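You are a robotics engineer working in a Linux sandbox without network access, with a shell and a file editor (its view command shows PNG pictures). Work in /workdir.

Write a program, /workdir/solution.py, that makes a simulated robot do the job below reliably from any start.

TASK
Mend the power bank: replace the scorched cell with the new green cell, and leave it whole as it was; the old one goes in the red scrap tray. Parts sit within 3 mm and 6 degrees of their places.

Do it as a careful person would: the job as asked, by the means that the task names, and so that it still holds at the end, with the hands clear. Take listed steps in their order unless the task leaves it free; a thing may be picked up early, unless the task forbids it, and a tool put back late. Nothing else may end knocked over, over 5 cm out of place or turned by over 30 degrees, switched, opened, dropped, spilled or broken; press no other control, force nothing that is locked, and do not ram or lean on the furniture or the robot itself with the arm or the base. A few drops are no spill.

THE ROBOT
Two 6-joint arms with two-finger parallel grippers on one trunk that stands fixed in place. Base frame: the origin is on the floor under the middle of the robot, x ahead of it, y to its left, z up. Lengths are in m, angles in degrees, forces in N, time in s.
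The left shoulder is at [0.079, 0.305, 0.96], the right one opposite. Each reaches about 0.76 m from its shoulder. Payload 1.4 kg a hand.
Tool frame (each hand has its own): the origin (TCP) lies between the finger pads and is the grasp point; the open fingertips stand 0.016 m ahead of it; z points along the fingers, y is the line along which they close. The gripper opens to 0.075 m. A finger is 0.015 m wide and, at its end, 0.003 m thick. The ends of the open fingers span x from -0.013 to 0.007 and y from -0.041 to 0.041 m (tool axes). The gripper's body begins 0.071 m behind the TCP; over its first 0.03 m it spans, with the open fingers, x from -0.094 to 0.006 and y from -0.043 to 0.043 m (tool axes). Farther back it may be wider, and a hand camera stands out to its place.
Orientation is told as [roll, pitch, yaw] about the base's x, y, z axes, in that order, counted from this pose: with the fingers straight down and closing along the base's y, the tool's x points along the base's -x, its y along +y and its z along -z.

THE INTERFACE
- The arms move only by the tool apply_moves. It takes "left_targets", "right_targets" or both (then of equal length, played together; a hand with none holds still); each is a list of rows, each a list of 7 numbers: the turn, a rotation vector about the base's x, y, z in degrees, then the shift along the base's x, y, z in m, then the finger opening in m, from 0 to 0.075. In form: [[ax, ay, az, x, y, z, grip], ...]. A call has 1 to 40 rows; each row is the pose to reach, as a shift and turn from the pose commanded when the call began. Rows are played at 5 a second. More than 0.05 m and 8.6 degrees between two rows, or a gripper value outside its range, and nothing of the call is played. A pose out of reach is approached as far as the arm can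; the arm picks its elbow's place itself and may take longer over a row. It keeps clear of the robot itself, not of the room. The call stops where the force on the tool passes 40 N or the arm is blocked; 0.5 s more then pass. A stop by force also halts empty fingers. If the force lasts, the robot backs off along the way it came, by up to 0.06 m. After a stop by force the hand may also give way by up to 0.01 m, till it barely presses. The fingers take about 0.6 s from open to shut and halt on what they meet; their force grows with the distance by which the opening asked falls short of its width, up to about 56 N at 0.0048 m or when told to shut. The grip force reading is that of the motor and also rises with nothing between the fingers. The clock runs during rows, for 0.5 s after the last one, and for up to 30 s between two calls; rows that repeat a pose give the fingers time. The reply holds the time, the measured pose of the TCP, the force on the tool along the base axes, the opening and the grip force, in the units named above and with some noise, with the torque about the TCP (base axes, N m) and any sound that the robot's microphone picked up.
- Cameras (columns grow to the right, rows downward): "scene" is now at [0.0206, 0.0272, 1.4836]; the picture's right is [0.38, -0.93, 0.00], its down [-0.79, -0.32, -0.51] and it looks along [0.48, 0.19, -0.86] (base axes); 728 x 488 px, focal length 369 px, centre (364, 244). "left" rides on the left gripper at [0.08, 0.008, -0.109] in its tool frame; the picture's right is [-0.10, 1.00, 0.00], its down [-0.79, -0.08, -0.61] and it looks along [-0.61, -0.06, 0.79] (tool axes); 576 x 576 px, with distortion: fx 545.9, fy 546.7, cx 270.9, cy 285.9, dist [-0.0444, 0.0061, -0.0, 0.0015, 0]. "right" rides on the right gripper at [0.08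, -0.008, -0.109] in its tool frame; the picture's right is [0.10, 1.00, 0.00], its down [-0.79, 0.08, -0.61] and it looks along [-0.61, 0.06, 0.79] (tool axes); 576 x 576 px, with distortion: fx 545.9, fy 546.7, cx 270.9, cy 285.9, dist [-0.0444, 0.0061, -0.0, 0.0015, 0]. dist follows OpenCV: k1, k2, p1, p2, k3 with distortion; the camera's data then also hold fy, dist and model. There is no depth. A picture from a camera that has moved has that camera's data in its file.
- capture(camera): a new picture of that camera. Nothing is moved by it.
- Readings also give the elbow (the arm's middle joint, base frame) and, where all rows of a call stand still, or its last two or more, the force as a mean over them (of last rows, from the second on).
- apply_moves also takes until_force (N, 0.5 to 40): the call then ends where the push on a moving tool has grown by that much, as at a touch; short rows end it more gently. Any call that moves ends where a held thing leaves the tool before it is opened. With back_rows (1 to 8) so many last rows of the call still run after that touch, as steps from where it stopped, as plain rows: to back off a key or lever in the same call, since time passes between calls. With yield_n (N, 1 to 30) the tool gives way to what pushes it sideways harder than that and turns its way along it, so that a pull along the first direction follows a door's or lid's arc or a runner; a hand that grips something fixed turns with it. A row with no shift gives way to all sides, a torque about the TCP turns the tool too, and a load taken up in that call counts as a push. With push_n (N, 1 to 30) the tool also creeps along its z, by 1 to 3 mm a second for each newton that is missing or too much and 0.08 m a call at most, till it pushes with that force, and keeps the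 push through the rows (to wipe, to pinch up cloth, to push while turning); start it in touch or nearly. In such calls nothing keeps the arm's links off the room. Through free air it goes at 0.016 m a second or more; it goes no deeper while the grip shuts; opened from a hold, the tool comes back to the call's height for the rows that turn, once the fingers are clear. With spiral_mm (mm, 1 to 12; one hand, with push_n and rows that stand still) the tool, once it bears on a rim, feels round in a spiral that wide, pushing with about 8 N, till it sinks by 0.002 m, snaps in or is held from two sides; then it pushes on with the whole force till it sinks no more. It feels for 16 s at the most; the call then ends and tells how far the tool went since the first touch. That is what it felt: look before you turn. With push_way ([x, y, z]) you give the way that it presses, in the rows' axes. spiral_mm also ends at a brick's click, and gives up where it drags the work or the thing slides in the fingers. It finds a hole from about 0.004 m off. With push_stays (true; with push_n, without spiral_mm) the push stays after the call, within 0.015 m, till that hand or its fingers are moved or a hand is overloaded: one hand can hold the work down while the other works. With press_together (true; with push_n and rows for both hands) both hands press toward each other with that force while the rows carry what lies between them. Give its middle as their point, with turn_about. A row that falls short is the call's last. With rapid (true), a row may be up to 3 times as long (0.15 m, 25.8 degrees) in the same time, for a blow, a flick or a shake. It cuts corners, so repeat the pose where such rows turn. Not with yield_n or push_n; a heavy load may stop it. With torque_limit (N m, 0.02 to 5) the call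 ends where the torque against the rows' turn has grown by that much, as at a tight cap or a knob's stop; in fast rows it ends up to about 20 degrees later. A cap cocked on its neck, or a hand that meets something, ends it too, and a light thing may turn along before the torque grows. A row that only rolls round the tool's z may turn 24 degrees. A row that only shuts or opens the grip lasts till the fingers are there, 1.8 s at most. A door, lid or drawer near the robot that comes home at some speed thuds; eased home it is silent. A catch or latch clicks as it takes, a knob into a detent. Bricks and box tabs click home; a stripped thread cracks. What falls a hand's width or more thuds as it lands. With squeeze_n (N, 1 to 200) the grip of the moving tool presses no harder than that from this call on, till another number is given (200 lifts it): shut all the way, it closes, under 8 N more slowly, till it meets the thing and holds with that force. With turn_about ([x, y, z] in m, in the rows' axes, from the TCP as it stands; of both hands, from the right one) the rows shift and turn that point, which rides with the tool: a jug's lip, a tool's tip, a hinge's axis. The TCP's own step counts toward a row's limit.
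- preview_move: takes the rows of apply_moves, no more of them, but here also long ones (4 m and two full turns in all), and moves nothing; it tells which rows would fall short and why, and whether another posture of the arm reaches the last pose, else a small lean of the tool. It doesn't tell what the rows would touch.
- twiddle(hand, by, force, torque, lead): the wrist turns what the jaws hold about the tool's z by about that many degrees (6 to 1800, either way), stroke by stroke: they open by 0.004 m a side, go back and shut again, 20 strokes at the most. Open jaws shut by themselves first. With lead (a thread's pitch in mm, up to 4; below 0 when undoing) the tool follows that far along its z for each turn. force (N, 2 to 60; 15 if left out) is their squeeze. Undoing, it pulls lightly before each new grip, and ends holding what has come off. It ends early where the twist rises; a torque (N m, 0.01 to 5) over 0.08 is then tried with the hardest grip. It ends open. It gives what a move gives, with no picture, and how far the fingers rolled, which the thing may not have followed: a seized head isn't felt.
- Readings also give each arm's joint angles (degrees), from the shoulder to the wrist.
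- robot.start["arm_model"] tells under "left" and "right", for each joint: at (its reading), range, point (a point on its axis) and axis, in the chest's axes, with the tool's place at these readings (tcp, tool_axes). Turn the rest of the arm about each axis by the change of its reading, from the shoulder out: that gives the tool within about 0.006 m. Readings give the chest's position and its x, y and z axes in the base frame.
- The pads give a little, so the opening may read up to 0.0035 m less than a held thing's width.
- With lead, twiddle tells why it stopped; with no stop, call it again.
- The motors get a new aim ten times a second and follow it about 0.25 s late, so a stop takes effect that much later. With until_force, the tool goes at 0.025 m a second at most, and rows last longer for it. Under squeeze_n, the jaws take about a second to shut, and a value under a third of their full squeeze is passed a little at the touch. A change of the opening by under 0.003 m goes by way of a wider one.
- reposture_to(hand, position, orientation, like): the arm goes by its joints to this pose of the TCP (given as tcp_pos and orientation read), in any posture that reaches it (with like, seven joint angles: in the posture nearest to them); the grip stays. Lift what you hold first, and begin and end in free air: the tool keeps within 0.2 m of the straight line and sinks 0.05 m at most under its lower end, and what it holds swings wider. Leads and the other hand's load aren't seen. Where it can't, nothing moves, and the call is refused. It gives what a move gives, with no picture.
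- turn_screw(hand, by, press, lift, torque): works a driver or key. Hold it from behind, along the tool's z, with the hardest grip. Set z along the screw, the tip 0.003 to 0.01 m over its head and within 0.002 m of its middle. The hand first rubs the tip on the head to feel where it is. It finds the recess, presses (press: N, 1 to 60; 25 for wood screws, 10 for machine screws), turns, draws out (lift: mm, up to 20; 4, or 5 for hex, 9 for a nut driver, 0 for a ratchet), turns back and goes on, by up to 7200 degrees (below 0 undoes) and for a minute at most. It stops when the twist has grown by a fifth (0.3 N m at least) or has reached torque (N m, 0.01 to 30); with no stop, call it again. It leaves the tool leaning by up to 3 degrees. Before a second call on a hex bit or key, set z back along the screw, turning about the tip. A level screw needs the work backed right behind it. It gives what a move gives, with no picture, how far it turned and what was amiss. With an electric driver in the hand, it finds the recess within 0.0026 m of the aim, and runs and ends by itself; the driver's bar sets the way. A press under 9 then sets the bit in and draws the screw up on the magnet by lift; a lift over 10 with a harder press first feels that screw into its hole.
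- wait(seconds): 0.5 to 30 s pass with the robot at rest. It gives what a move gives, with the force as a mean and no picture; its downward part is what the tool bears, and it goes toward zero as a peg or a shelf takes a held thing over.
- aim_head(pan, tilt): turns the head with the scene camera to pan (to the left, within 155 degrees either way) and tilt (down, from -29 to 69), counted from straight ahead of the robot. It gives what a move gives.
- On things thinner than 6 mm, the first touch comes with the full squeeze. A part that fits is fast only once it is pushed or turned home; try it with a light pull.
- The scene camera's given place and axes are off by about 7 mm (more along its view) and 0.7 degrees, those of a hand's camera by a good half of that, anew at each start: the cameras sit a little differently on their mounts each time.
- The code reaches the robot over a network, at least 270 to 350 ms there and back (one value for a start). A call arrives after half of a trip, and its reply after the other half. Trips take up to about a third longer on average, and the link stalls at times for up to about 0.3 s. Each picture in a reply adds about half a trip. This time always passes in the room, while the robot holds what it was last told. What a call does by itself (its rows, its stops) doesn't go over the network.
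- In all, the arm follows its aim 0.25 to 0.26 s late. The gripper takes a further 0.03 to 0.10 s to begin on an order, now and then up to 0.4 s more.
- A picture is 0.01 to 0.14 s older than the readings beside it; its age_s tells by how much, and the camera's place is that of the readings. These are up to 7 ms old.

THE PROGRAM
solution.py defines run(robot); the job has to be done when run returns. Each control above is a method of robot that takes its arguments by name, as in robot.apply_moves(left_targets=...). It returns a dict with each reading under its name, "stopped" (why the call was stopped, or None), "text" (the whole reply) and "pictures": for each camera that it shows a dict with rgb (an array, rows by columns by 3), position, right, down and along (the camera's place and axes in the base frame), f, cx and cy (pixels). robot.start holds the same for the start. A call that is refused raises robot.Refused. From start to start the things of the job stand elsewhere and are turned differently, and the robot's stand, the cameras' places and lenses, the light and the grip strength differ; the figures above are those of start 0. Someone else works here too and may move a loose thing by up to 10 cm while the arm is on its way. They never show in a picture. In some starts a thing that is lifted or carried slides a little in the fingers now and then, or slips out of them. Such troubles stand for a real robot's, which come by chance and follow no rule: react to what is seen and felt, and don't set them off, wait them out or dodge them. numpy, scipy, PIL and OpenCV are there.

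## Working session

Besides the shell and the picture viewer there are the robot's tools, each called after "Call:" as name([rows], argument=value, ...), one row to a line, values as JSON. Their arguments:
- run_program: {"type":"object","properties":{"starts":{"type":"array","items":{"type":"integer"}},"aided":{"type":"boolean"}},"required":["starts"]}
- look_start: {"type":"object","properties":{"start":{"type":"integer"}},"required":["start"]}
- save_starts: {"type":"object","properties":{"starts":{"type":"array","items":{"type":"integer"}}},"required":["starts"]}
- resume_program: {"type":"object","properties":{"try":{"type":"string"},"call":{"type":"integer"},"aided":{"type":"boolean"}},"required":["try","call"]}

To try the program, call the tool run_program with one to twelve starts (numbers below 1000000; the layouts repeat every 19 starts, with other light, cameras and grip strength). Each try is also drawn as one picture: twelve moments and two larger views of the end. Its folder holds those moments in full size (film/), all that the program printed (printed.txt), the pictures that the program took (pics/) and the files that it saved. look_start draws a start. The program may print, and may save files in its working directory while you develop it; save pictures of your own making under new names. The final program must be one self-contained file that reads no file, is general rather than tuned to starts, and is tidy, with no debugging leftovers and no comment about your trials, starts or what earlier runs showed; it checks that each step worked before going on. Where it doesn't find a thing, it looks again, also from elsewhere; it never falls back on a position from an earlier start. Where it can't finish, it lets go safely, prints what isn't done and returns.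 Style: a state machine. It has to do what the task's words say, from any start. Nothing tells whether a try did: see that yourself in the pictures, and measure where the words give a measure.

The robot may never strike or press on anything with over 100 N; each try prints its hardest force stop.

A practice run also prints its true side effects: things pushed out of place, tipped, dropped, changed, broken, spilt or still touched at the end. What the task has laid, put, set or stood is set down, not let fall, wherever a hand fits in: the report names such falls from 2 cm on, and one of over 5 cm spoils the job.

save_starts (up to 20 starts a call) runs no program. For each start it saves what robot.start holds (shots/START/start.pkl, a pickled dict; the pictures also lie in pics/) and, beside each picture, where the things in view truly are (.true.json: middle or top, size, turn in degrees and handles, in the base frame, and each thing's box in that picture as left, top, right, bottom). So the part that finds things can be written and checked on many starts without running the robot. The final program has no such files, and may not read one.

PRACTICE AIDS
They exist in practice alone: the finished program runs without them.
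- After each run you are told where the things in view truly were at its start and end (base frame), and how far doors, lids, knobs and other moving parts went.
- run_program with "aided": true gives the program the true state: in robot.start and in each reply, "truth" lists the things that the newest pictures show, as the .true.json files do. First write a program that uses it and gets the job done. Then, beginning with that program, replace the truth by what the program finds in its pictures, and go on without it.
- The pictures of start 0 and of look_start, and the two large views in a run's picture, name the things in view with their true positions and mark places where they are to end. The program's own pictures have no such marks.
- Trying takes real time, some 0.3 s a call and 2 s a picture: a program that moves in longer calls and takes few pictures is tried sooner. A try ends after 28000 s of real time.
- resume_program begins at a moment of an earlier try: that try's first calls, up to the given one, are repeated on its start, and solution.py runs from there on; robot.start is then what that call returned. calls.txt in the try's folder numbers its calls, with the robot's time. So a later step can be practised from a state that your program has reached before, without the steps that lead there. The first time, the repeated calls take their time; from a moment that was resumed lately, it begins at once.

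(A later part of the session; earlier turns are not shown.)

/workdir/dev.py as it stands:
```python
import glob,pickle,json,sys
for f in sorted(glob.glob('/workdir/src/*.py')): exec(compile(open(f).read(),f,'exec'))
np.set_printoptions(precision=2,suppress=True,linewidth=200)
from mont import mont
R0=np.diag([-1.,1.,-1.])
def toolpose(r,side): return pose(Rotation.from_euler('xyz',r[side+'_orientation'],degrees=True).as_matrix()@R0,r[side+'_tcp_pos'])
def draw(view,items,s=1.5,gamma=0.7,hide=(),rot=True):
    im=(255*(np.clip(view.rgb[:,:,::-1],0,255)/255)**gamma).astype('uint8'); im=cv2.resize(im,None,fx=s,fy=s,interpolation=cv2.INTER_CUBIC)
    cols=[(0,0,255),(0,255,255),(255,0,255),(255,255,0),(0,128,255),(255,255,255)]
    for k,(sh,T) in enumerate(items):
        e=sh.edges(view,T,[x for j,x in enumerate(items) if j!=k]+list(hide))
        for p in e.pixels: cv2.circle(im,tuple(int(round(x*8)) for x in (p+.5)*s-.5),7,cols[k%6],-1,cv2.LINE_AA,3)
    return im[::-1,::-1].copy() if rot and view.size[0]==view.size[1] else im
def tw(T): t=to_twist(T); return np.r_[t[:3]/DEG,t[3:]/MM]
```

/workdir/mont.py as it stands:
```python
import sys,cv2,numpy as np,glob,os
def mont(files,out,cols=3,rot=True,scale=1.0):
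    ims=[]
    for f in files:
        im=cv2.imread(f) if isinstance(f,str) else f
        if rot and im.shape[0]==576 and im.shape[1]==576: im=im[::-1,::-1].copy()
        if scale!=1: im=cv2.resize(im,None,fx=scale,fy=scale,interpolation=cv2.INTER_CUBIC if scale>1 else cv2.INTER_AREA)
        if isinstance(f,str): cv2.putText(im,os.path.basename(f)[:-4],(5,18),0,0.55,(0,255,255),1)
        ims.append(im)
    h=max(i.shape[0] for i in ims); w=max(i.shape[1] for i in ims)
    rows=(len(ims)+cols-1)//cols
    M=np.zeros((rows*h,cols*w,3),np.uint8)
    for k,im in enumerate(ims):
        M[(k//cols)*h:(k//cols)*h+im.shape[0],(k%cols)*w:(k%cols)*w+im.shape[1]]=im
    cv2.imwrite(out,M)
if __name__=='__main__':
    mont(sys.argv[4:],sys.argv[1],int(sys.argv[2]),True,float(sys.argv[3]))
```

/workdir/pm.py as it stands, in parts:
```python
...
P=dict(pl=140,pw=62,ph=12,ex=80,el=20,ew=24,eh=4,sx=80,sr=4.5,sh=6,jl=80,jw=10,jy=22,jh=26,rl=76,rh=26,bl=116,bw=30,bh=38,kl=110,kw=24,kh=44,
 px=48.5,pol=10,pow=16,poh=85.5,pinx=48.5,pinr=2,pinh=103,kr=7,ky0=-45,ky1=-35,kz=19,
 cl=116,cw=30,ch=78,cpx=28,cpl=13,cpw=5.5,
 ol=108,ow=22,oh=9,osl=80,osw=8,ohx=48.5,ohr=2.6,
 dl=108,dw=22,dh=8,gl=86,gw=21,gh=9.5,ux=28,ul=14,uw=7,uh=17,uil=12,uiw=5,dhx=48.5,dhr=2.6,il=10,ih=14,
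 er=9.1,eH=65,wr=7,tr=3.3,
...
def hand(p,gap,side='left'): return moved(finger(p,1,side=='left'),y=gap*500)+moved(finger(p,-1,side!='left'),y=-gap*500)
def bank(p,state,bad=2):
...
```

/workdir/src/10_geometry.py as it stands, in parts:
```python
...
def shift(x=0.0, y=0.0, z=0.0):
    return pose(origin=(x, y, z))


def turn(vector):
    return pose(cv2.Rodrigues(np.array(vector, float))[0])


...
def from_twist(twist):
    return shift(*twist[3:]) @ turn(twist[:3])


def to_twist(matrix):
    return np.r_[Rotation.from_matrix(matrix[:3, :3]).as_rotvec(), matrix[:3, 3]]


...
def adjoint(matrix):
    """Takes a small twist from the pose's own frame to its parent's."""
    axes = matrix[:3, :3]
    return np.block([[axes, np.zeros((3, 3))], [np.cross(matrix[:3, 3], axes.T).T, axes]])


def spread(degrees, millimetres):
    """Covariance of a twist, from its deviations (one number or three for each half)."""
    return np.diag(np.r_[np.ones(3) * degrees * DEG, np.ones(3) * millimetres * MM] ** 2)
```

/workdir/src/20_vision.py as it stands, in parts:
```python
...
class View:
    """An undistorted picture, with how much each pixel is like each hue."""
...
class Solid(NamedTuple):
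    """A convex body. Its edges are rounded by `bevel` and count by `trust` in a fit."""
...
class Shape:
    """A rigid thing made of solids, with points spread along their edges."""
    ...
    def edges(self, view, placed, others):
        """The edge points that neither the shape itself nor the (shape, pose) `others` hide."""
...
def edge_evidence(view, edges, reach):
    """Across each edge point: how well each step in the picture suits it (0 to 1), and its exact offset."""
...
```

View /workdir/v/m.png

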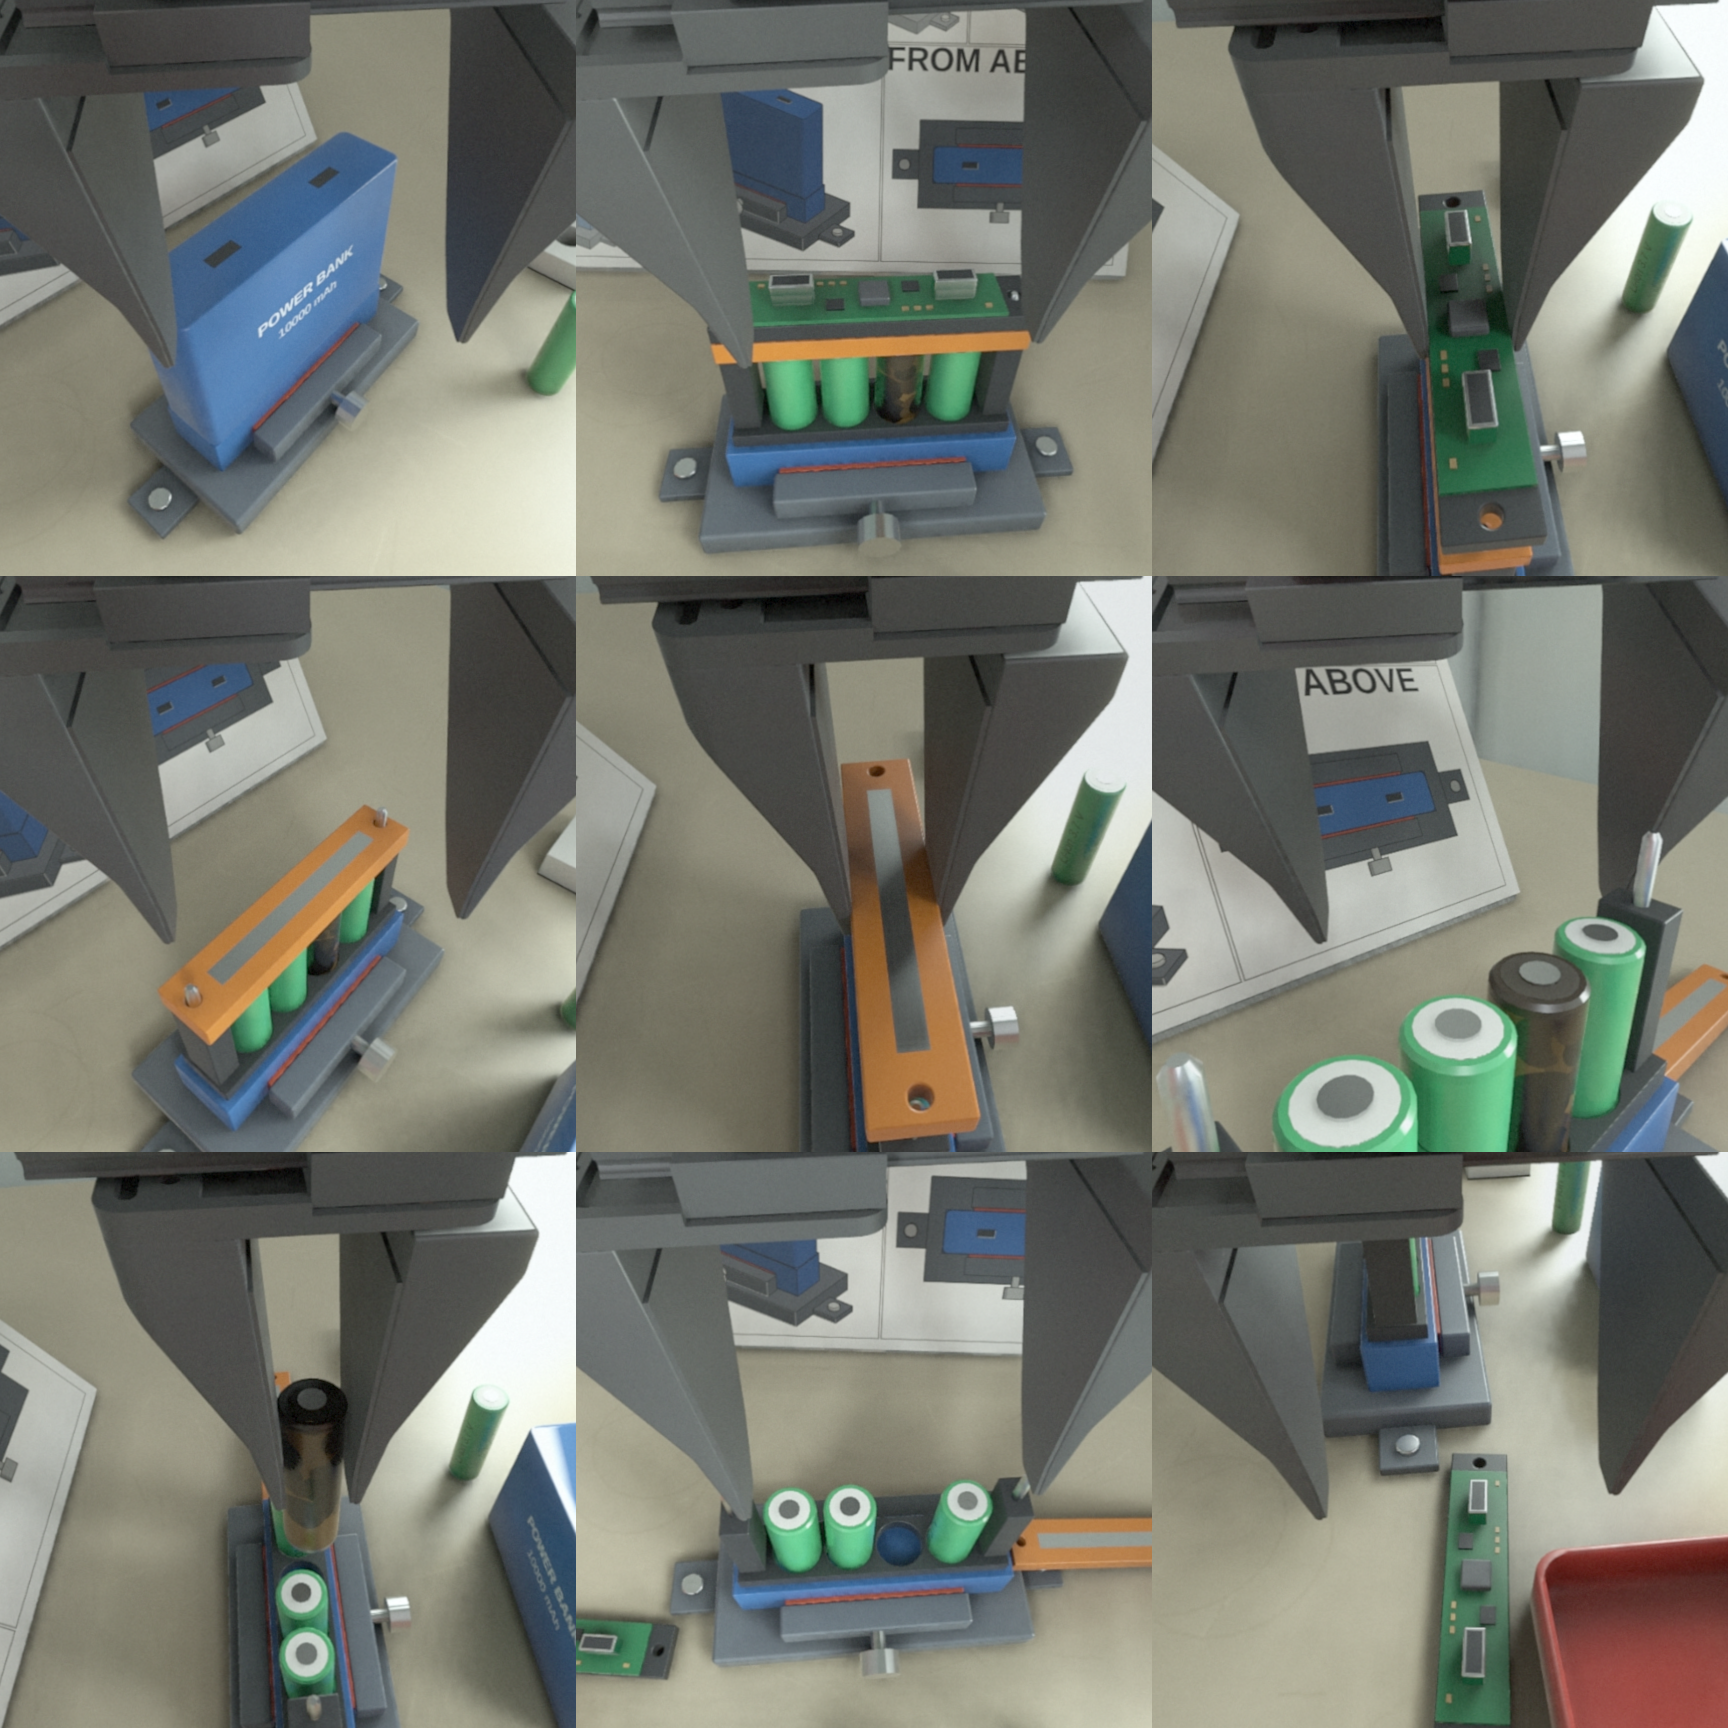

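View /workdir/start0/pics/000_scene.png

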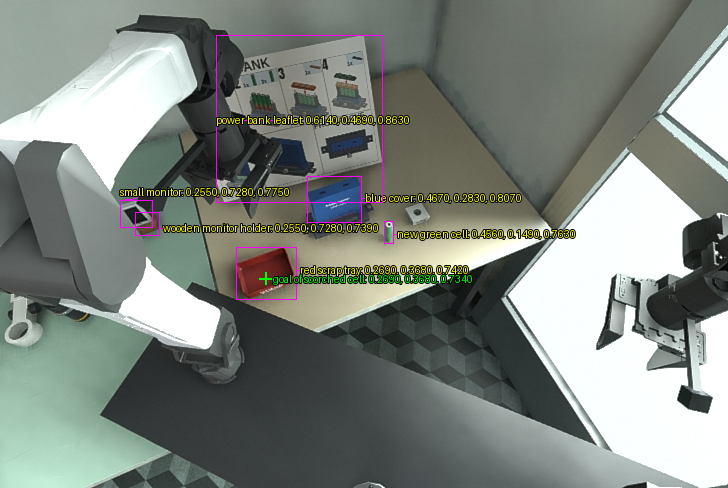

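```bash
cd /workdir && cat > ba.py <<'E'
from pm import *
def ba(obs,P,free,blurs,prior=3.0,verbose=True,posecov=None):
    # obs: dict(view, build(p)->solids, T, others, kw, group)
    P0=dict(P)
    for blur in blurs:
        n=len(free); A=np.eye(n)/prior**2; b=np.array([(P0[k]-P[k])/prior**2 for k in free]); cache={}; rs=[]; G={}
        for io,o in enumerate(obs):
            key=o['key']
            if key not in cache:
                sol=o['build'](P); S=Shape(*sol,**o.get('kw',{})); off=np.cumsum([0]+[len(s.corners) for s in sol]); C=np.vstack([s.corners for s in sol])
                D=np.array([(np.vstack([s.corners for s in o['build']({**P,k:P[k]+.01})])-C)/.01 for k in free])
                i=off[S.owner]+S.source[:,0].astype(int); j=off[S.owner]+S.source[:,1].astype(int); w=S.source[:,2][None,:,None]
                cache[key]=(S,D[:,i]*(1-w)+D[:,j]*w)
            S,D=cache[key]; o['S']=S
            e=S.edges(o['view'],o['T'],o['others']); ev,ex=edge_evidence(o['view'],e,int(3*blur+3))
            pull=ev*np.exp(-.5*(ex/blur)**2); tot=pull.sum(1); r=(pull*ex).sum(1)/(tot+1e-9); w=e.weights*tot/(tot+.2)
            Jp=np.einsum('knc,nc->nk',D[:,e.index],e.slopes[:,3:]); Jx=e.slopes
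            g=o.get('group',io)
            if g not in G:
                Pr=np.linalg.inv(o.get('cov',spread(10,30))); back=to_twist(inv(o['T'])@o.get('T0',o['T']))
                G[g]=[Pr.copy(),np.zeros((6,n)),Pr@back,[]]
            G[g][0]+=Jx.T*w@Jx; G[g][1]+=Jx.T*w@Jp; G[g][2]+=Jx.T@(w*r); G[g][3].append(o)
            A+=Jp.T*w@Jp; b+=Jp.T@(w*r)
            rs.append(((w*r*r).sum()/w.sum(),w.sum()/e.weights.sum())); o['rs']=rs[-1]; o['res']=(e,r,w)
        for Hxx,Hxp,gx,_ in G.values():
            A-=Hxp.T@np.linalg.solve(Hxx,Hxp); b-=Hxp.T@np.linalg.solve(Hxx,gx)
        d=np.linalg.solve(A,b)
        for k,x in zip(free,d): P[k]+=float(x)
        for Hxx,Hxp,gx,os_ in G.values():
            T=os_[0]['T']@from_twist(np.linalg.solve(Hxx,gx-Hxp@d))
            for o in os_: o['T']=T
        if verbose: print('blur',blur,'rms,match',np.sqrt(np.mean(rs,0)[0]).round(3),np.mean(rs,0)[1].round(3))
    sd=np.sqrt(np.diag(np.linalg.inv(A)))
    print(', '.join(f'{k}={P[k]:.2f}'+(f'(±{s:.1f})' if s>.15 else '') for k,s in zip(free,sd)))
E
cat > t2.py <<'E'
from ba import *
obs=[]
for s in (0,3,7,17):
  for e in pickle.load(open(f'runs/006_start{s}/log.pkl','rb'))['log']:
    if e.get('tag')=='gap':
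        sd=e['side']; v=View(e['pic']); obs.append(dict(view=v,gap=e['read'][sd+'_finger_gap'],T0=inv(v.pose)@toolpose(e['read'],sd),nm=(s,e['read'][sd+'_finger_gap']),side=sd,group=s))
        print(obs[-1]['nm'],tw(inv(obs[-1]['T0'])),e['pic']['age_s'])
ims=[draw(o['view'],[],1) for o in obs[:8]]
mont(ims,'v/m.png',4,rot=False,scale=.8)
E
python3 t2.py
```

```text
(0, 0.0749) [ -28.55  -31.34   91.75   79.43    8.69 -108.29] 0.082
(0, 0.0499) [ -28.5   -31.4    91.75   79.47    8.67 -108.16] 0.09
(0, 0.03) [ -28.5   -31.4    91.75   79.47    8.67 -108.16] 0.068
(0, 0.0199) [ -28.5   -31.4    91.75   79.54    8.74 -108.14] 0.073
(3, 0.0749) [ -30.63  -27.69   81.14   79.72   -8.23 -109.78] 0.117
(3, 0.0499) [ -30.66  -27.69   81.2    80.     -8.44 -109.91] 0.107
(3, 0.03) [ -30.62  -27.73   81.16   79.97   -8.07 -109.92] 0.134
(3, 0.0199) [ -30.66  -27.66   81.17   79.97   -8.26 -109.91] 0.11
(7, 0.075) [ -28.31  -31.45   91.71   80.71    7.97 -107.76] 0.04
(7, 0.0499) [ -28.32  -31.45   91.66   80.56    7.6  -107.7 ] 0.031
(7, 0.0299) [ -28.32  -31.45   91.68   80.56    7.6  -107.7 ] 0.032
(7, 0.02) [ -28.32  -31.44   91.69   80.62    7.67 -107.68] 0.032
(17, 0.0751) [ -30.64  -27.56   81.19   80.68   -7.82 -109.61] 0.035
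(17, 0.05) [ -30.69  -27.56   81.14   80.78   -7.92 -109.59] 0.024
(17, 0.03) [ -30.7   -27.65   81.17   81.06   -7.92 -109.23] 0.032
(17, 0.02) [ -30.63  -27.64   81.16   80.55   -7.72 -109.26] 0.021
```

View /workdir/v/m.png

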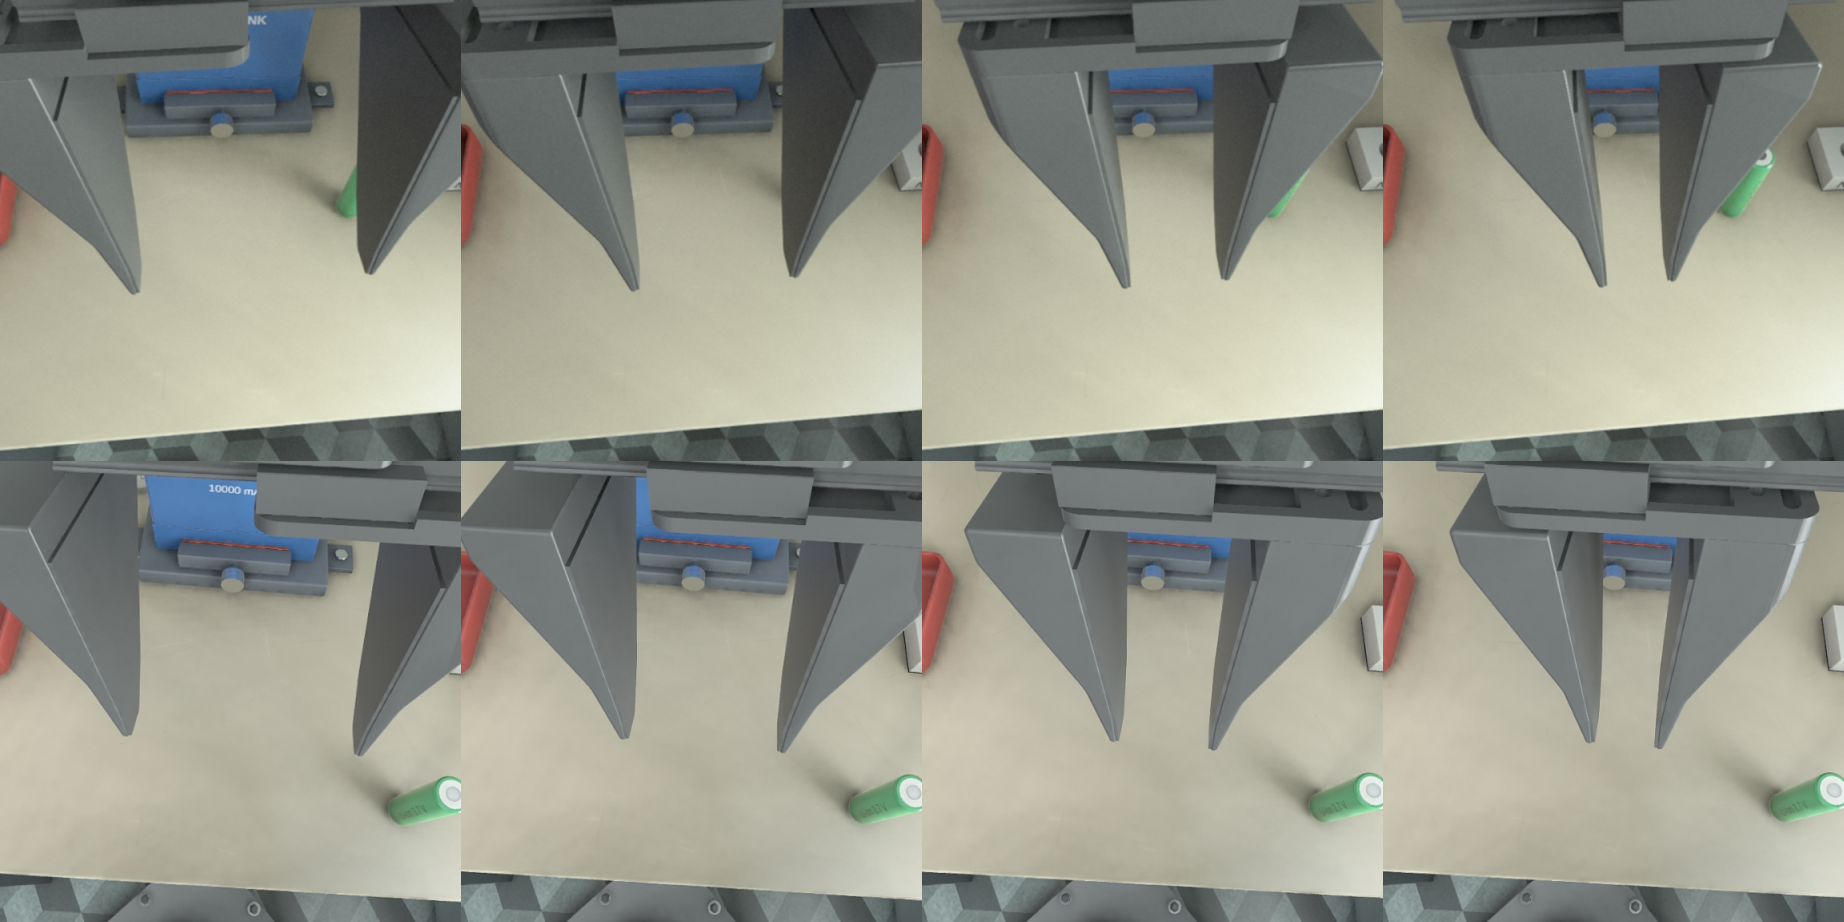

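```bash
cd /workdir && cat >> pm.py <<'E'
P.update(f0z=16,f1z=16,fkx=6,foz=-52.6,f4x=-13,f4y=1.0,f4z=6,fey=20,fez=-38)
def finger(p,k,slider):
    m=np.array([1,k,1])*MM; fx,fy=(p['f2x'],p['f2y']) if slider else (p['f3x'],p['f3y'])
    a=[(p['f0x'],p['f0y'],p['f0z']),(p['f0x'],p['f0o'],p['f0z']),(p['f1x'],p['f1y'],p['f1z']),(p['f1x'],p['f0o'],p['f1z']),(p['f0x'],p['fky'],p['fkz']),(p['f0x'],p['fpy'],-53),(p['f0x'],p['fky'],-53),(fx,fy,-55),(fx,p['fky'],-55)]
    b=[(p['f0x'],p['fky'],p['fkz']),(p['f0x'],3,p['fkz']),(p['f0x'],p['foy'],p['foz']),(p['f0x'],p['foy'],-61),(p['f0x'],5,-61),(-70,8,-55),(-70,20,-61),(-70,8,-61)]
    o=[Solid(np.array(a)*m,BLACK),Solid(np.array(b)*m,BLACK)]
    if slider: o.append(box(BLACK,(4,24-p['fsy']),(-80,p['fsz']),(p['fsx']-2,k*(24+p['fsy'])/2)))
    return o
E
cat > t2.py <<'E'
from ba import *
obs=[]
for s in (0,3,7,17):
  for e in pickle.load(open(f'runs/006_start{s}/log.pkl','rb'))['log']:
    if e.get('tag')=='gap':
        sd=e['side']; v=View(e['pic']); obs.append(dict(view=v,gap=e['read'][sd+'_finger_gap'],T0=inv(v.pose)@toolpose(e['read'],sd),nm=(s,e['read'][sd+'_finger_gap']),side=sd,group=('g',s)))
for s in range(19):
    d=pickle.load(open(f'shots/{s}/start.pkl','rb'))
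    for side in('left','right'):
        v=View(d['pictures'][side]); obs.append(dict(view=v,gap=.0749,T0=inv(v.pose)@toolpose(d,side),nm=(s,side),side=side))
for i,o in enumerate(obs):
    o.update(key=(o['gap'],o['side']),build=lambda p,g=o['gap'],sd=o['side']:hand(p,g,sd),others=[],kw=dict(creases=0),cov=spread(.4,3))
    o['T']=fit(o['view'],Shape(*o['build'](P),creases=0),o['T0'],spread(.4,3)).pose if i>=16 or i%4==0 else obs[i-1]['T']
ba(obs,P,['f0y','f0o','f1y','fky','fkz','foy','f2y','f3y','fsz','fsx','fsy'],[3,3,2,2,1.5])
ba(obs,P,['f0y','f0o','f1x','f1y','fky','fkz','foy','f2x','f2y','f3x','f3y','fsz','fsx','fsy','f0x','f0z'],[1.5,1.5,1,1,1,1,1])
T=np.array([tw(inv(o['T0'])@o['T']) for o in obs])
for o,t in list(zip(obs,T))[:16]: print(o['nm'],t,tw(inv(o['T'])@fit(o['view'],o['S'],o['T0'],spread(.4,3)).pose),o['rs'])
print(T[16:].mean(0),T[16:].std(0),T[16::2].mean(0),T[17::2].mean(0))
mont([draw(o['view'],[(o['S'],o['T'])],1.5)[:620] for o in [obs[i] for i in (0,3,4,7)]],'v/m.png',2,rot=False)
E
python3 t2.py
```

```text
blur 3 rms,match 1.085 0.718
blur 3 rms,match 0.939 0.728
blur 2 rms,match 0.759 0.707
blur 2 rms,match 0.722 0.711
blur 1.5 rms,match 0.641 0.696
f0y=0.16, f0o=2.74, f1y=-0.02, fky=7.69, fkz=-11.66, foy=24.26, f2y=2.70, f3y=2.84, fsz=-63.15, fsx=6.05, fsy=-34.79
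blur 1.5 rms,match 0.609 0.699
blur 1.5 rms,match 0.594 0.7
blur 1 rms,match 0.513 0.675
blur 1 rms,match 0.493 0.676
blur 1 rms,match 0.483 0.678
blur 1 rms,match 0.472 0.681
blur 1 rms,match 0.468 0.682
f0y=-0.01, f0o=2.72, f1x=-8.02(±0.5), f1y=0.02, fky=7.61, fkz=-11.51, foy=24.55, f2x=-65.57(±0.6), f2y=2.36, f3x=-66.98(±0.6), f3y=2.52, fsz=-62.91, fsx=5.30(±0.5), fsy=-35.03, f0x=5.56(±0.4), f0z=15.79
(0, 0.0749) [ 0.2   0.04  0.26 -0.22 -1.93  0.55] [-0.02 -0.06 -0.04  0.06  0.   -0.08] (np.float64(0.22382678869383982), np.float64(0.6985890415528048))
(0, 0.0499) [ 0.27  0.04  0.28 -0.18 -2.1   0.66] [ 0.03 -0.09  0.15 -0.02  0.05 -0.02] (np.float64(0.2433453661316912), np.float64(0.6980646660684368))
(0, 0.03) [ 0.27  0.04  0.28 -0.18 -2.1   0.66] [-0.07  0.06 -0.17  0.15 -0.   -0.39] (np.float64(0.3761316796352383), np.float64(0.6450605166807624))
(0, 0.0199) [ 0.27  0.04  0.28 -0.11 -2.03  0.68] [-0.02  0.02 -0.25  0.48  0.02 -0.99] (np.float64(0.39393985939562226), np.float64(0.6610418790371551))
(3, 0.0749) [-0.26 -0.23 -0.06 -0.75  0.05  0.8 ] [ 0.09  0.02  0.11  0.02  0.08 -0.01] (np.float64(0.18469575443970684), np.float64(0.7335596001660866))
(3, 0.0499) [-0.29 -0.24 -0.01 -0.5  -0.17  0.65] [ 0.05  0.01  0.09  0.01  0.04 -0.01] (np.float64(0.18032378281892208), np.float64(0.6454503984067622))
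(3, 0.03) [-0.24 -0.25 -0.03 -0.54  0.11  0.63] [ 0.04 -0.17  0.23  0.37 -0.01 -1.  ] (np.float64(0.27796169770277207), np.float64(0.6640194037207124))
(3, 0.0199) [-0.31 -0.22 -0.05 -0.49  0.08  0.67] [-0.01 -0.17  0.07  0.67 -0.08 -1.36] (np.float64(0.32349058627306265), np.float64(0.6583676091543592))
(7, 0.075) [ 0.8  -0.1  -0.14  0.16  1.52 -1.91] [ 0.25 -0.1   0.3  -0.07  0.18 -0.05] (np.float64(0.25843313069441776), np.float64(0.7383486633957672))
(7, 0.0499) [ 0.81 -0.12 -0.19 -0.02  1.2  -1.87] [ 0.17  0.    0.28 -0.02  0.1   0.01] (np.float64(0.24707026528931603), np.float64(0.6682336709694066))
(7, 0.0299) [ 0.81 -0.12 -0.17 -0.01  1.19 -1.86] [-0.02  0.06  0.04  0.03  0.01  0.08] (np.float64(0.2629598485068446), np.float64(0.6717658131796415))
(7, 0.02) [ 0.8  -0.11 -0.16  0.06  1.26 -1.84] [-0.03 -0.    0.04 -0.03  0.01  0.06] (np.float64(0.2522140256276799), np.float64(0.6822710247570594))
(17, 0.0751) [-0.13 -0.5  -0.1   0.04  2.96 -3.67] [-0.01  0.13 -0.   -0.06  0.02  0.12] (np.float64(0.21198373432145648), np.float64(0.7348860589373132))
(17, 0.05) [-0.14 -0.54 -0.15  0.07  2.95 -3.71] [0.05 0.07 0.09 0.02 0.03 0.03] (np.float64(0.176023072872024), np.float64(0.6876805674800731))
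(17, 0.03) [-0.11 -0.6  -0.1   0.23  2.83 -3.43] [ 0.1  -0.09  0.27  0.39  0.   -0.79] (np.float64(0.25610305185348387), np.float64(0.6665270701076724))
(17, 0.02) [-0.06 -0.55 -0.11 -0.18  2.95 -3.38] [ 0.    0.18 -0.05 -0.7   0.1   1.6 ] (np.float64(0.3629537962270454), np.float64(0.6714213477019978))
[-0.01 -0.2   0.1   0.15  0.02 -0.29] [0.23 0.31 0.25 2.96 2.52 4.22] [ 0.03 -0.19  0.2   0.13 -0.08  1.8 ] [-0.05 -0.2   0.01  0.17  0.12 -2.38]
```

View /workdir/v/m.png

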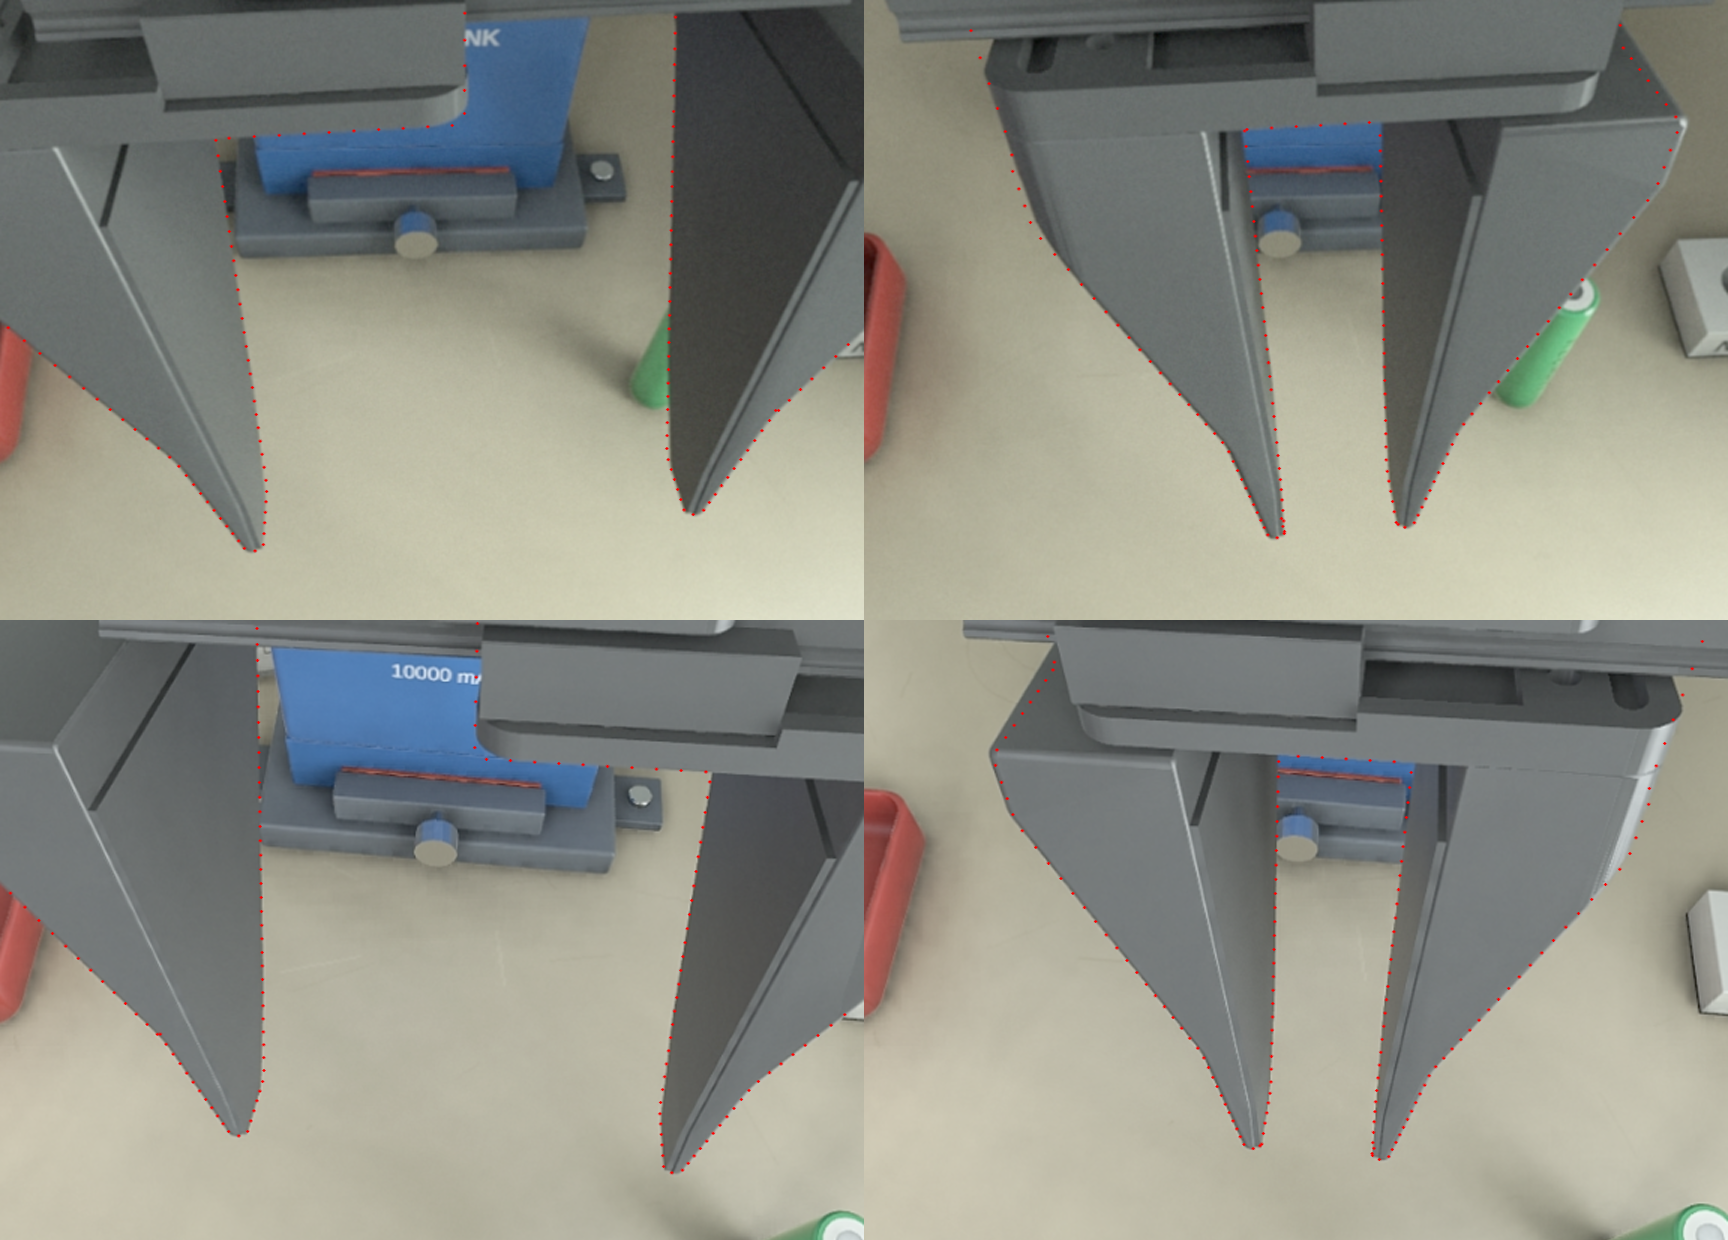

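```bash
cd /workdir && cat >> pm.py <<'E'
P.update(f0y=0, f0o=2.72, f1x=-8.0, f1y=0.0, fky=7.61, fkz=-11.5, foy=24.55, f2x=-66, f2y=2.4, f3x=-66, f3y=2.4, fsz=-62.9, fsx=5.3, fsy=-35.0, f0x=5.56, f0z=15.8)
E
cat > t3.py <<'E'
from ba import *
L3=pickle.load(open('runs/003_start0/log.pkl','rb'));L4=pickle.load(open('runs/004_start0/log.pkl','rb'));L5=pickle.load(open('runs/005_start0/log.pkl','rb'))
B0=shift(.4667,.2828,.73)@turn(-45*DEG*Z)
obs=[]
def add(e,side,B,state,nm):
    v=View(e['pic']); Tt=inv(v.pose)@toolpose(e['read'],side); H=Shape(*hand(P,e['read'][side+'_finger_gap'],side),creases=0)
    Tt=fit(v,H,Tt,spread(.4,3)).pose
    o=dict(view=v,key=state,build=lambda p:bank(p,state),others=[(H,Tt)],nm=nm,e=e,Tt=Tt)
    S=Shape(*o['build'](P)); G=inv(v.pose)@B
    A=adjoint(inv(G)@Tt)
    f=fit(v,S,G,A@spread(2.5,6)@A.T,o['others']); f=fit(v,S,f.pose,spread(1,2),o['others']); o['T']=f.pose
    print(nm,round(f.match,2),tw(inv(toolpose(e['read'],side))@B@inv(f.pose)@Tt))
    if f.match>.35: obs.append(o)
for s in (0,3,7,17):
    d=pickle.load(open(f'runs/006_start{s}/log.pkl','rb'))
    cv=[t for t in d['start']['truth'] if t['name']=='blue cover'][0]; B=shift(*cv['centre'][:2],.73)@turn(cv['yaw']*DEG*Z)
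    for i,e in enumerate(d['log']):
        if e.get('tag')=='view': add(e,e['side'],B,'cover',(s,i))
for L,r,st in ((L3,range(0,7),'cover'),(L3,range(16,22),'board'),(L4,range(10,14),'bridge'),(L5,range(7,13),'cells'),(L5,range(18,22),'empty')):
    for i in r:
        if L[i]['cam']=='left': add(L[i],'left',B0,st,(st,i))
pickle.dump([{k:o[k] for k in ('key','nm','e','T','Tt')} for o in obs],open('obs_bank.pkl','wb'))
E
time python3 t3.py
```

```text
(0, 2) 0.72 [-0.33 -2.08 -0.1   3.23  0.97 -5.54]
(0, 4) 0.71 [-0.09 -3.2  -0.17  3.05  1.55 -3.6 ]
(0, 6) 0.67 [ 1.53 -2.6  -0.71  1.    1.49 -2.98]
(0, 8) 0.69 [ 2.16 -1.83 -0.96  1.69  0.22 -4.27]
(0, 10) 0.7 [ 2.3  -0.34 -0.73  1.15 -0.69 -2.88]
(0, 12) 0.69 [ 1.72 -1.64 -0.87  0.97 -0.59 -2.37]
(0, 14) 0.63 [ 2.23 -1.36 -1.21  0.8   0.77 -3.71]
(0, 16) 0.75 [ 0.68 -3.06 -0.08  2.07 -0.29 -6.42]
(0, 18) 0.74 [-0.28 -2.25  0.14  2.71  1.5  -7.38]
(0, 20) 0.68 [-1.59 -2.26 -0.65  3.92  0.04 -3.59]
(0, 22) 0.67 [-0.75 -2.59 -0.39  2.72  1.24 -1.73]
(0, 24) 0.73 [ 0.25 -3.01 -0.25  2.72  1.55 -3.57]
(3, 2) 0.69 [-2.31  2.86  2.84  9.19  1.91 -0.2 ]
(3, 4) 0.72 [ 0.39  2.87  2.55 10.46 -3.34 -0.47]
(3, 6) 0.69 [ 1.8   2.95  2.62  4.96 -7.21  1.94]
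(3, 8) 0.68 [ 3.39  0.67  2.62  1.18 -7.11  0.3 ]
(3, 10) 0.7 [ 3.1  -0.85  2.11 -2.4  -6.22  2.13]
(3, 12) 0.64 [ 3.44  0.67  2.14  1.13 -8.03  3.59]
(3, 14) 0.64 [ 0.97  2.83  2.28  9.8  -3.6   1.44]
(3, 16) 0.71 [-1.23  2.75  4.    9.88  3.71 -0.32]
(3, 18) 0.69 [-2.59  1.69  3.42  8.71  5.53  0.17]
(3, 20) 0.73 [-2.05  2.67  2.54 10.24  0.44 -0.18]
(3, 22) 0.73 [ 0.67  2.94  2.48 10.15 -4.31 -0.32]
(7, 2) 0.69 [-0.64 -0.25 -2.92  3.54 -3.04 -2.65]
(7, 4) 0.66 [-0.35 -0.63 -2.98  4.01 -0.13 -1.97]
(7, 6) 0.66 [ 0.05 -0.51 -3.21  1.76  1.22 -1.06]
(7, 8) 0.68 [-0.12 -1.06 -2.97  2.29 -0.07 -1.96]
(7, 10) 0.66 [ 0.02 -0.79 -2.87  0.08 -0.96 -1.28]
(7, 12) 0.67 [-0.39 -1.14 -3.09  1.57 -0.7  -2.02]
(7, 14) 0.62 [-0.12 -1.01 -3.16  0.91  0.76 -0.94]
(7, 16) 0.68 [-0.25 -0.77 -2.68  4.09 -1.28 -2.09]
(7, 18) 0.72 [ 0.92  0.03 -3.06  4.69 -2.53 -4.62]
(7, 20) 0.6 [ 0.36 -0.55 -3.35  5.2  -2.24 -2.8 ]
(7, 22) 0.67 [-0.33 -0.44 -3.3   3.35 -1.35 -0.28]
(7, 24) 0.68 [-0.27 -0.62 -2.95  4.23  0.07 -1.97]
(17, 2) 0.63 [-4.4  -0.63  2.41  7.68  1.84  0.77]
(17, 4) 0.63 [-3.57  1.07  2.13 10.35 -3.17 -0.55]
(17, 6) 0.61 [-2.56  3.06  1.94  6.55 -6.72  0.85]
(17, 8) 0.64 [ 0.    3.53  1.77  2.73 -7.31  0.44]
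(17, 10) 0.67 [ 1.7   3.09  1.55 -2.1  -7.29 -0.46]
(17, 12) 0.65 [-0.05  3.19  1.79  2.   -5.19 -2.19]
(17, 14) 0.57 [ 0.22  3.88  1.35  3.55 -8.13  3.87]
(17, 16) 0.58 [-2.93  2.    1.7   9.92 -2.68  0.81]
(17, 18) 0.6 [-4.19 -0.94  3.22  5.41  1.2  -1.04]
(17, 20) 0.6 [-3.66 -2.43  3.03  9.53  4.35  0.77]
(17, 22) 0.62 [-4.51 -0.95  1.99  8.24  1.07  2.83]
(17, 24) 0.62 [-3.39  1.41  2.05 10.09 -3.81 -0.49]
('cover', 0) 0.7 [ 2.32 -1.88 -0.47  1.45  0.67 -2.94]
('cover', 1) 0.65 [ 1.62 -1.26 -1.32  1.05 -1.2  -2.74]
('cover', 2) 0.67 [ 0.72 -3.1  -0.18  2.62 -0.3  -1.72]
('cover', 3) 0.69 [-2.13 -2.58 -0.64  2.53 -2.05 -2.09]
('cover', 4) 0.76 [-2.   -3.27 -1.07  1.64 -0.25 -0.06]
('cover', 5) 0.74 [-1.95 -2.59 -0.36  1.89 -2.2  -0.96]
('cover', 6) 0.76 [-0.14 -2.66 -0.44  0.79 -1.46 -1.86]
('board', 16) 0.71 [ 2.13 -1.41 -0.54  1.17 -0.63 -2.17]
('board', 17) 0.7 [ 2.22 -0.82 -0.97 -0.88  0.35 -2.6 ]
('board', 18) 0.72 [ 0.33 -2.59 -0.77  1.15 -0.01 -2.32]
('board', 19) 0.67 [-0.58 -2.07 -0.4   0.99  0.28 -2.2 ]
('board', 20) 0.67 [-0.85 -2.15 -0.67 -2.29 -0.64  0.03]
('board', 21) 0.68 [-0.88 -1.68 -0.4  -0.32 -1.26 -1.39]
('bridge', 10) 0.73 [ 1.87 -1.62 -1.29  0.86 -0.32 -2.35]
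('bridge', 11) 0.75 [ 0.1  -2.99 -0.48  1.62 -1.84 -0.95]
('bridge', 12) 0.68 [-0.89 -2.   -0.45  0.73 -0.39 -1.22]
('bridge', 13) 0.6 [-1.51  0.29 -1.   -4.93 -0.48  2.57]
('cells', 7) 0.74 [ 0.73 -0.48 -1.94 -1.63  4.52 -2.75]
('cells', 8) 0.72 [ 2.48 -1.23 -0.43 -3.11 -4.31 -2.39]
('cells', 9) 0.65 [ 0.46 -0.44 -0.49  5.4   1.2  -5.79]
('cells', 10) 0.58 [-3.76 -2.34 -1.02  0.25 -4.3   0.08]
('cells', 11) 0.68 [-3.94 -2.26 -1.68 -1.73 -4.88  2.43]
('cells', 12) 0.61 [-2.57 -1.62 -0.86 -4.12 -3.16  9.33]
('empty', 18) 0.66 [ 1.81 -0.5  -0.88 -0.88 -1.82 -1.53]
('empty', 19) 0.64 [ 1.94 -1.5  -0.33 -2.59 -0.96  0.4 ]
('empty', 20) 0.67 [ 0.38 -2.24 -0.9   0.28  0.17  0.17]
('empty', 21) 0.68 [ 0.2  -5.6  -1.03  1.96  0.26  8.97]
real	0m40.139s
user	1m12.506s
sys	0m1.304s
```

```bash
cd /workdir && cat > t4.py <<'E'
from ba import *
obs=pickle.load(open('obs_bank.pkl','rb'))
obs=[o for i,o in enumerate(obs) if o['key']!='cover' or i%2==0]
for o in obs:
    e=o['e']; side=e.get('side','left')
    o.update(view=View(e['pic']),build=lambda p,s=o['key']:bank(p,s),others=[(Shape(*hand(P,e['read'][side+'_finger_gap'],side),creases=0),o['Tt'])])
free='pl pw ph ex el ew eh sx sr sh jl jw jy jh rl rh bl bw kl kw kh px pol pow poh pinx pinr pinh kr ky0 ky1 kz cw ch cpx cpl cpw ol ow oh osl osw ohx ohr dl dw dh gl gw gh ux ul uw uh uil uiw dhx dhr il ih bh'.split()
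ba(obs,P,free,[3,3,2,2,1.5,1.5,1,1,1])
pickle.dump((P,[{k:o[k] for k in ('key','nm','e','T','Tt')} for o in obs]),open('obs_bank2.pkl','wb'))
for i,o in enumerate(obs): print(i,o['nm'],np.round(o['rs'],2)); cv2.imwrite(f'v/b{i}.png',draw(o['view'],[(o['S'],o['T'])],1.5,hide=o['others']))
E
export OMP_NUM_THREADS=1 OPENBLAS_NUM_THREADS=1; time python3 t4.py
```

```text
blur 3 rms,match 1.154 0.747
blur 3 rms,match 0.974 0.761
blur 2 rms,match 0.789 0.73
blur 2 rms,match 0.739 0.735
blur 1.5 rms,match 0.667 0.714
blur 1.5 rms,match 0.638 0.718
blur 1 rms,match 0.585 0.679
blur 1 rms,match 0.566 0.683
blur 1 rms,match 0.561 0.684
pl=140.79, pw=71.27, ph=15.48, ex=80.83(±1.3), el=23.92(±2.7), ew=23.22, eh=6.75, sx=83.08, sr=4.74, sh=8.92, jl=80.64, jw=12.70, jy=23.84, jh=28.75, rl=77.11(±0.2), rh=27.38, bl=117.13, bw=30.38, kl=110.76, kw=23.86, kh=46.49, px=49.70, pol=9.90, pow=16.11, poh=87.58, pinx=49.68, pinr=1.91, pinh=104.82, kr=7.90, ky0=-47.58, ky1=-38.12, kz=22.01, cw=29.86, ch=79.69, cpx=27.37, cpl=13.25, cpw=5.51, ol=109.65, ow=22.13, oh=9.07, osl=80.97(±0.2), osw=7.20, ohx=49.07(±0.2), ohr=2.56, dl=109.20, dw=21.85, dh=7.38, gl=89.02, gw=21.35, gh=8.81, ux=27.44, ul=14.50, uw=6.88, uh=17.10, uil=12.07, uiw=4.62, dhx=50.15(±0.3), dhr=2.17(±0.2), il=9.90, ih=12.33, bh=39.15
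0 (0, 2) [0.27 0.74]
1 (0, 6) [0.31 0.69]
2 (0, 10) [0.22 0.73]
3 (0, 14) [0.34 0.69]
4 (0, 18) [0.38 0.69]
5 (0, 22) [0.27 0.72]
6 (3, 2) [0.3  0.72]
7 (3, 6) [0.23 0.73]
8 (3, 10) [0.4  0.71]
9 (3, 14) [0.27 0.71]
10 (3, 18) [0.44 0.68]
11 (3, 22) [0.32 0.67]
12 (7, 4) [0.36 0.63]
13 (7, 8) [0.18 0.75]
14 (7, 12) [0.24 0.72]
15 (7, 16) [0.25 0.7 ]
16 (7, 20) [0.62 0.6 ]
17 (7, 24) [0.38 0.64]
18 (17, 4) [0.42 0.62]
19 (17, 8) [0.27 0.7 ]
20 (17, 12) [0.29 0.69]
21 (17, 16) [0.33 0.64]
22 (17, 20) [0.4  0.56]
23 (17, 24) [0.36 0.63]
24 ('cover', 1) [0.26 0.72]
25 ('cover', 3) [0.21 0.74]
26 ('cover', 5) [0.3  0.73]
27 ('board', 16) [0.19 0.74]
28 ('board', 17) [0.21 0.75]
29 ('board', 18) [0.27 0.72]
30 ('board', 19) [0.34 0.71]
31 ('board', 20) [0.31 0.72]
32 ('board', 21) [0.34 0.72]
33 ('bridge', 10) [0.2  0.75]
34 ('bridge', 11) [0.28 0.71]
35 ('bridge', 12) [0.24 0.71]
36 ('bridge', 13) [0.37 0.68]
37 ('cells', 7) [0.19 0.69]
38 ('cells', 8) [0.3  0.65]
39 ('cells', 9) [0.33 0.64]
40 ('cells', 10) [0.35 0.62]
41 ('cells', 11) [0.41 0.63]
42 ('cells', 12) [0.59 0.53]
43 ('empty', 18) [0.21 0.69]
44 ('empty', 19) [0.34 0.63]
45 ('empty', 20) [0.4  0.65]
46 ('empty', 21) [0.3  0.67]
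real	0m28.414s
user	0m25.267s
sys	0m1.469s
```

```bash
cd /workdir && python3 mont.py v/m.png 2 1 v/b1.png v/b28.png v/b34.png v/b44.png
```

```text
(no output)
```

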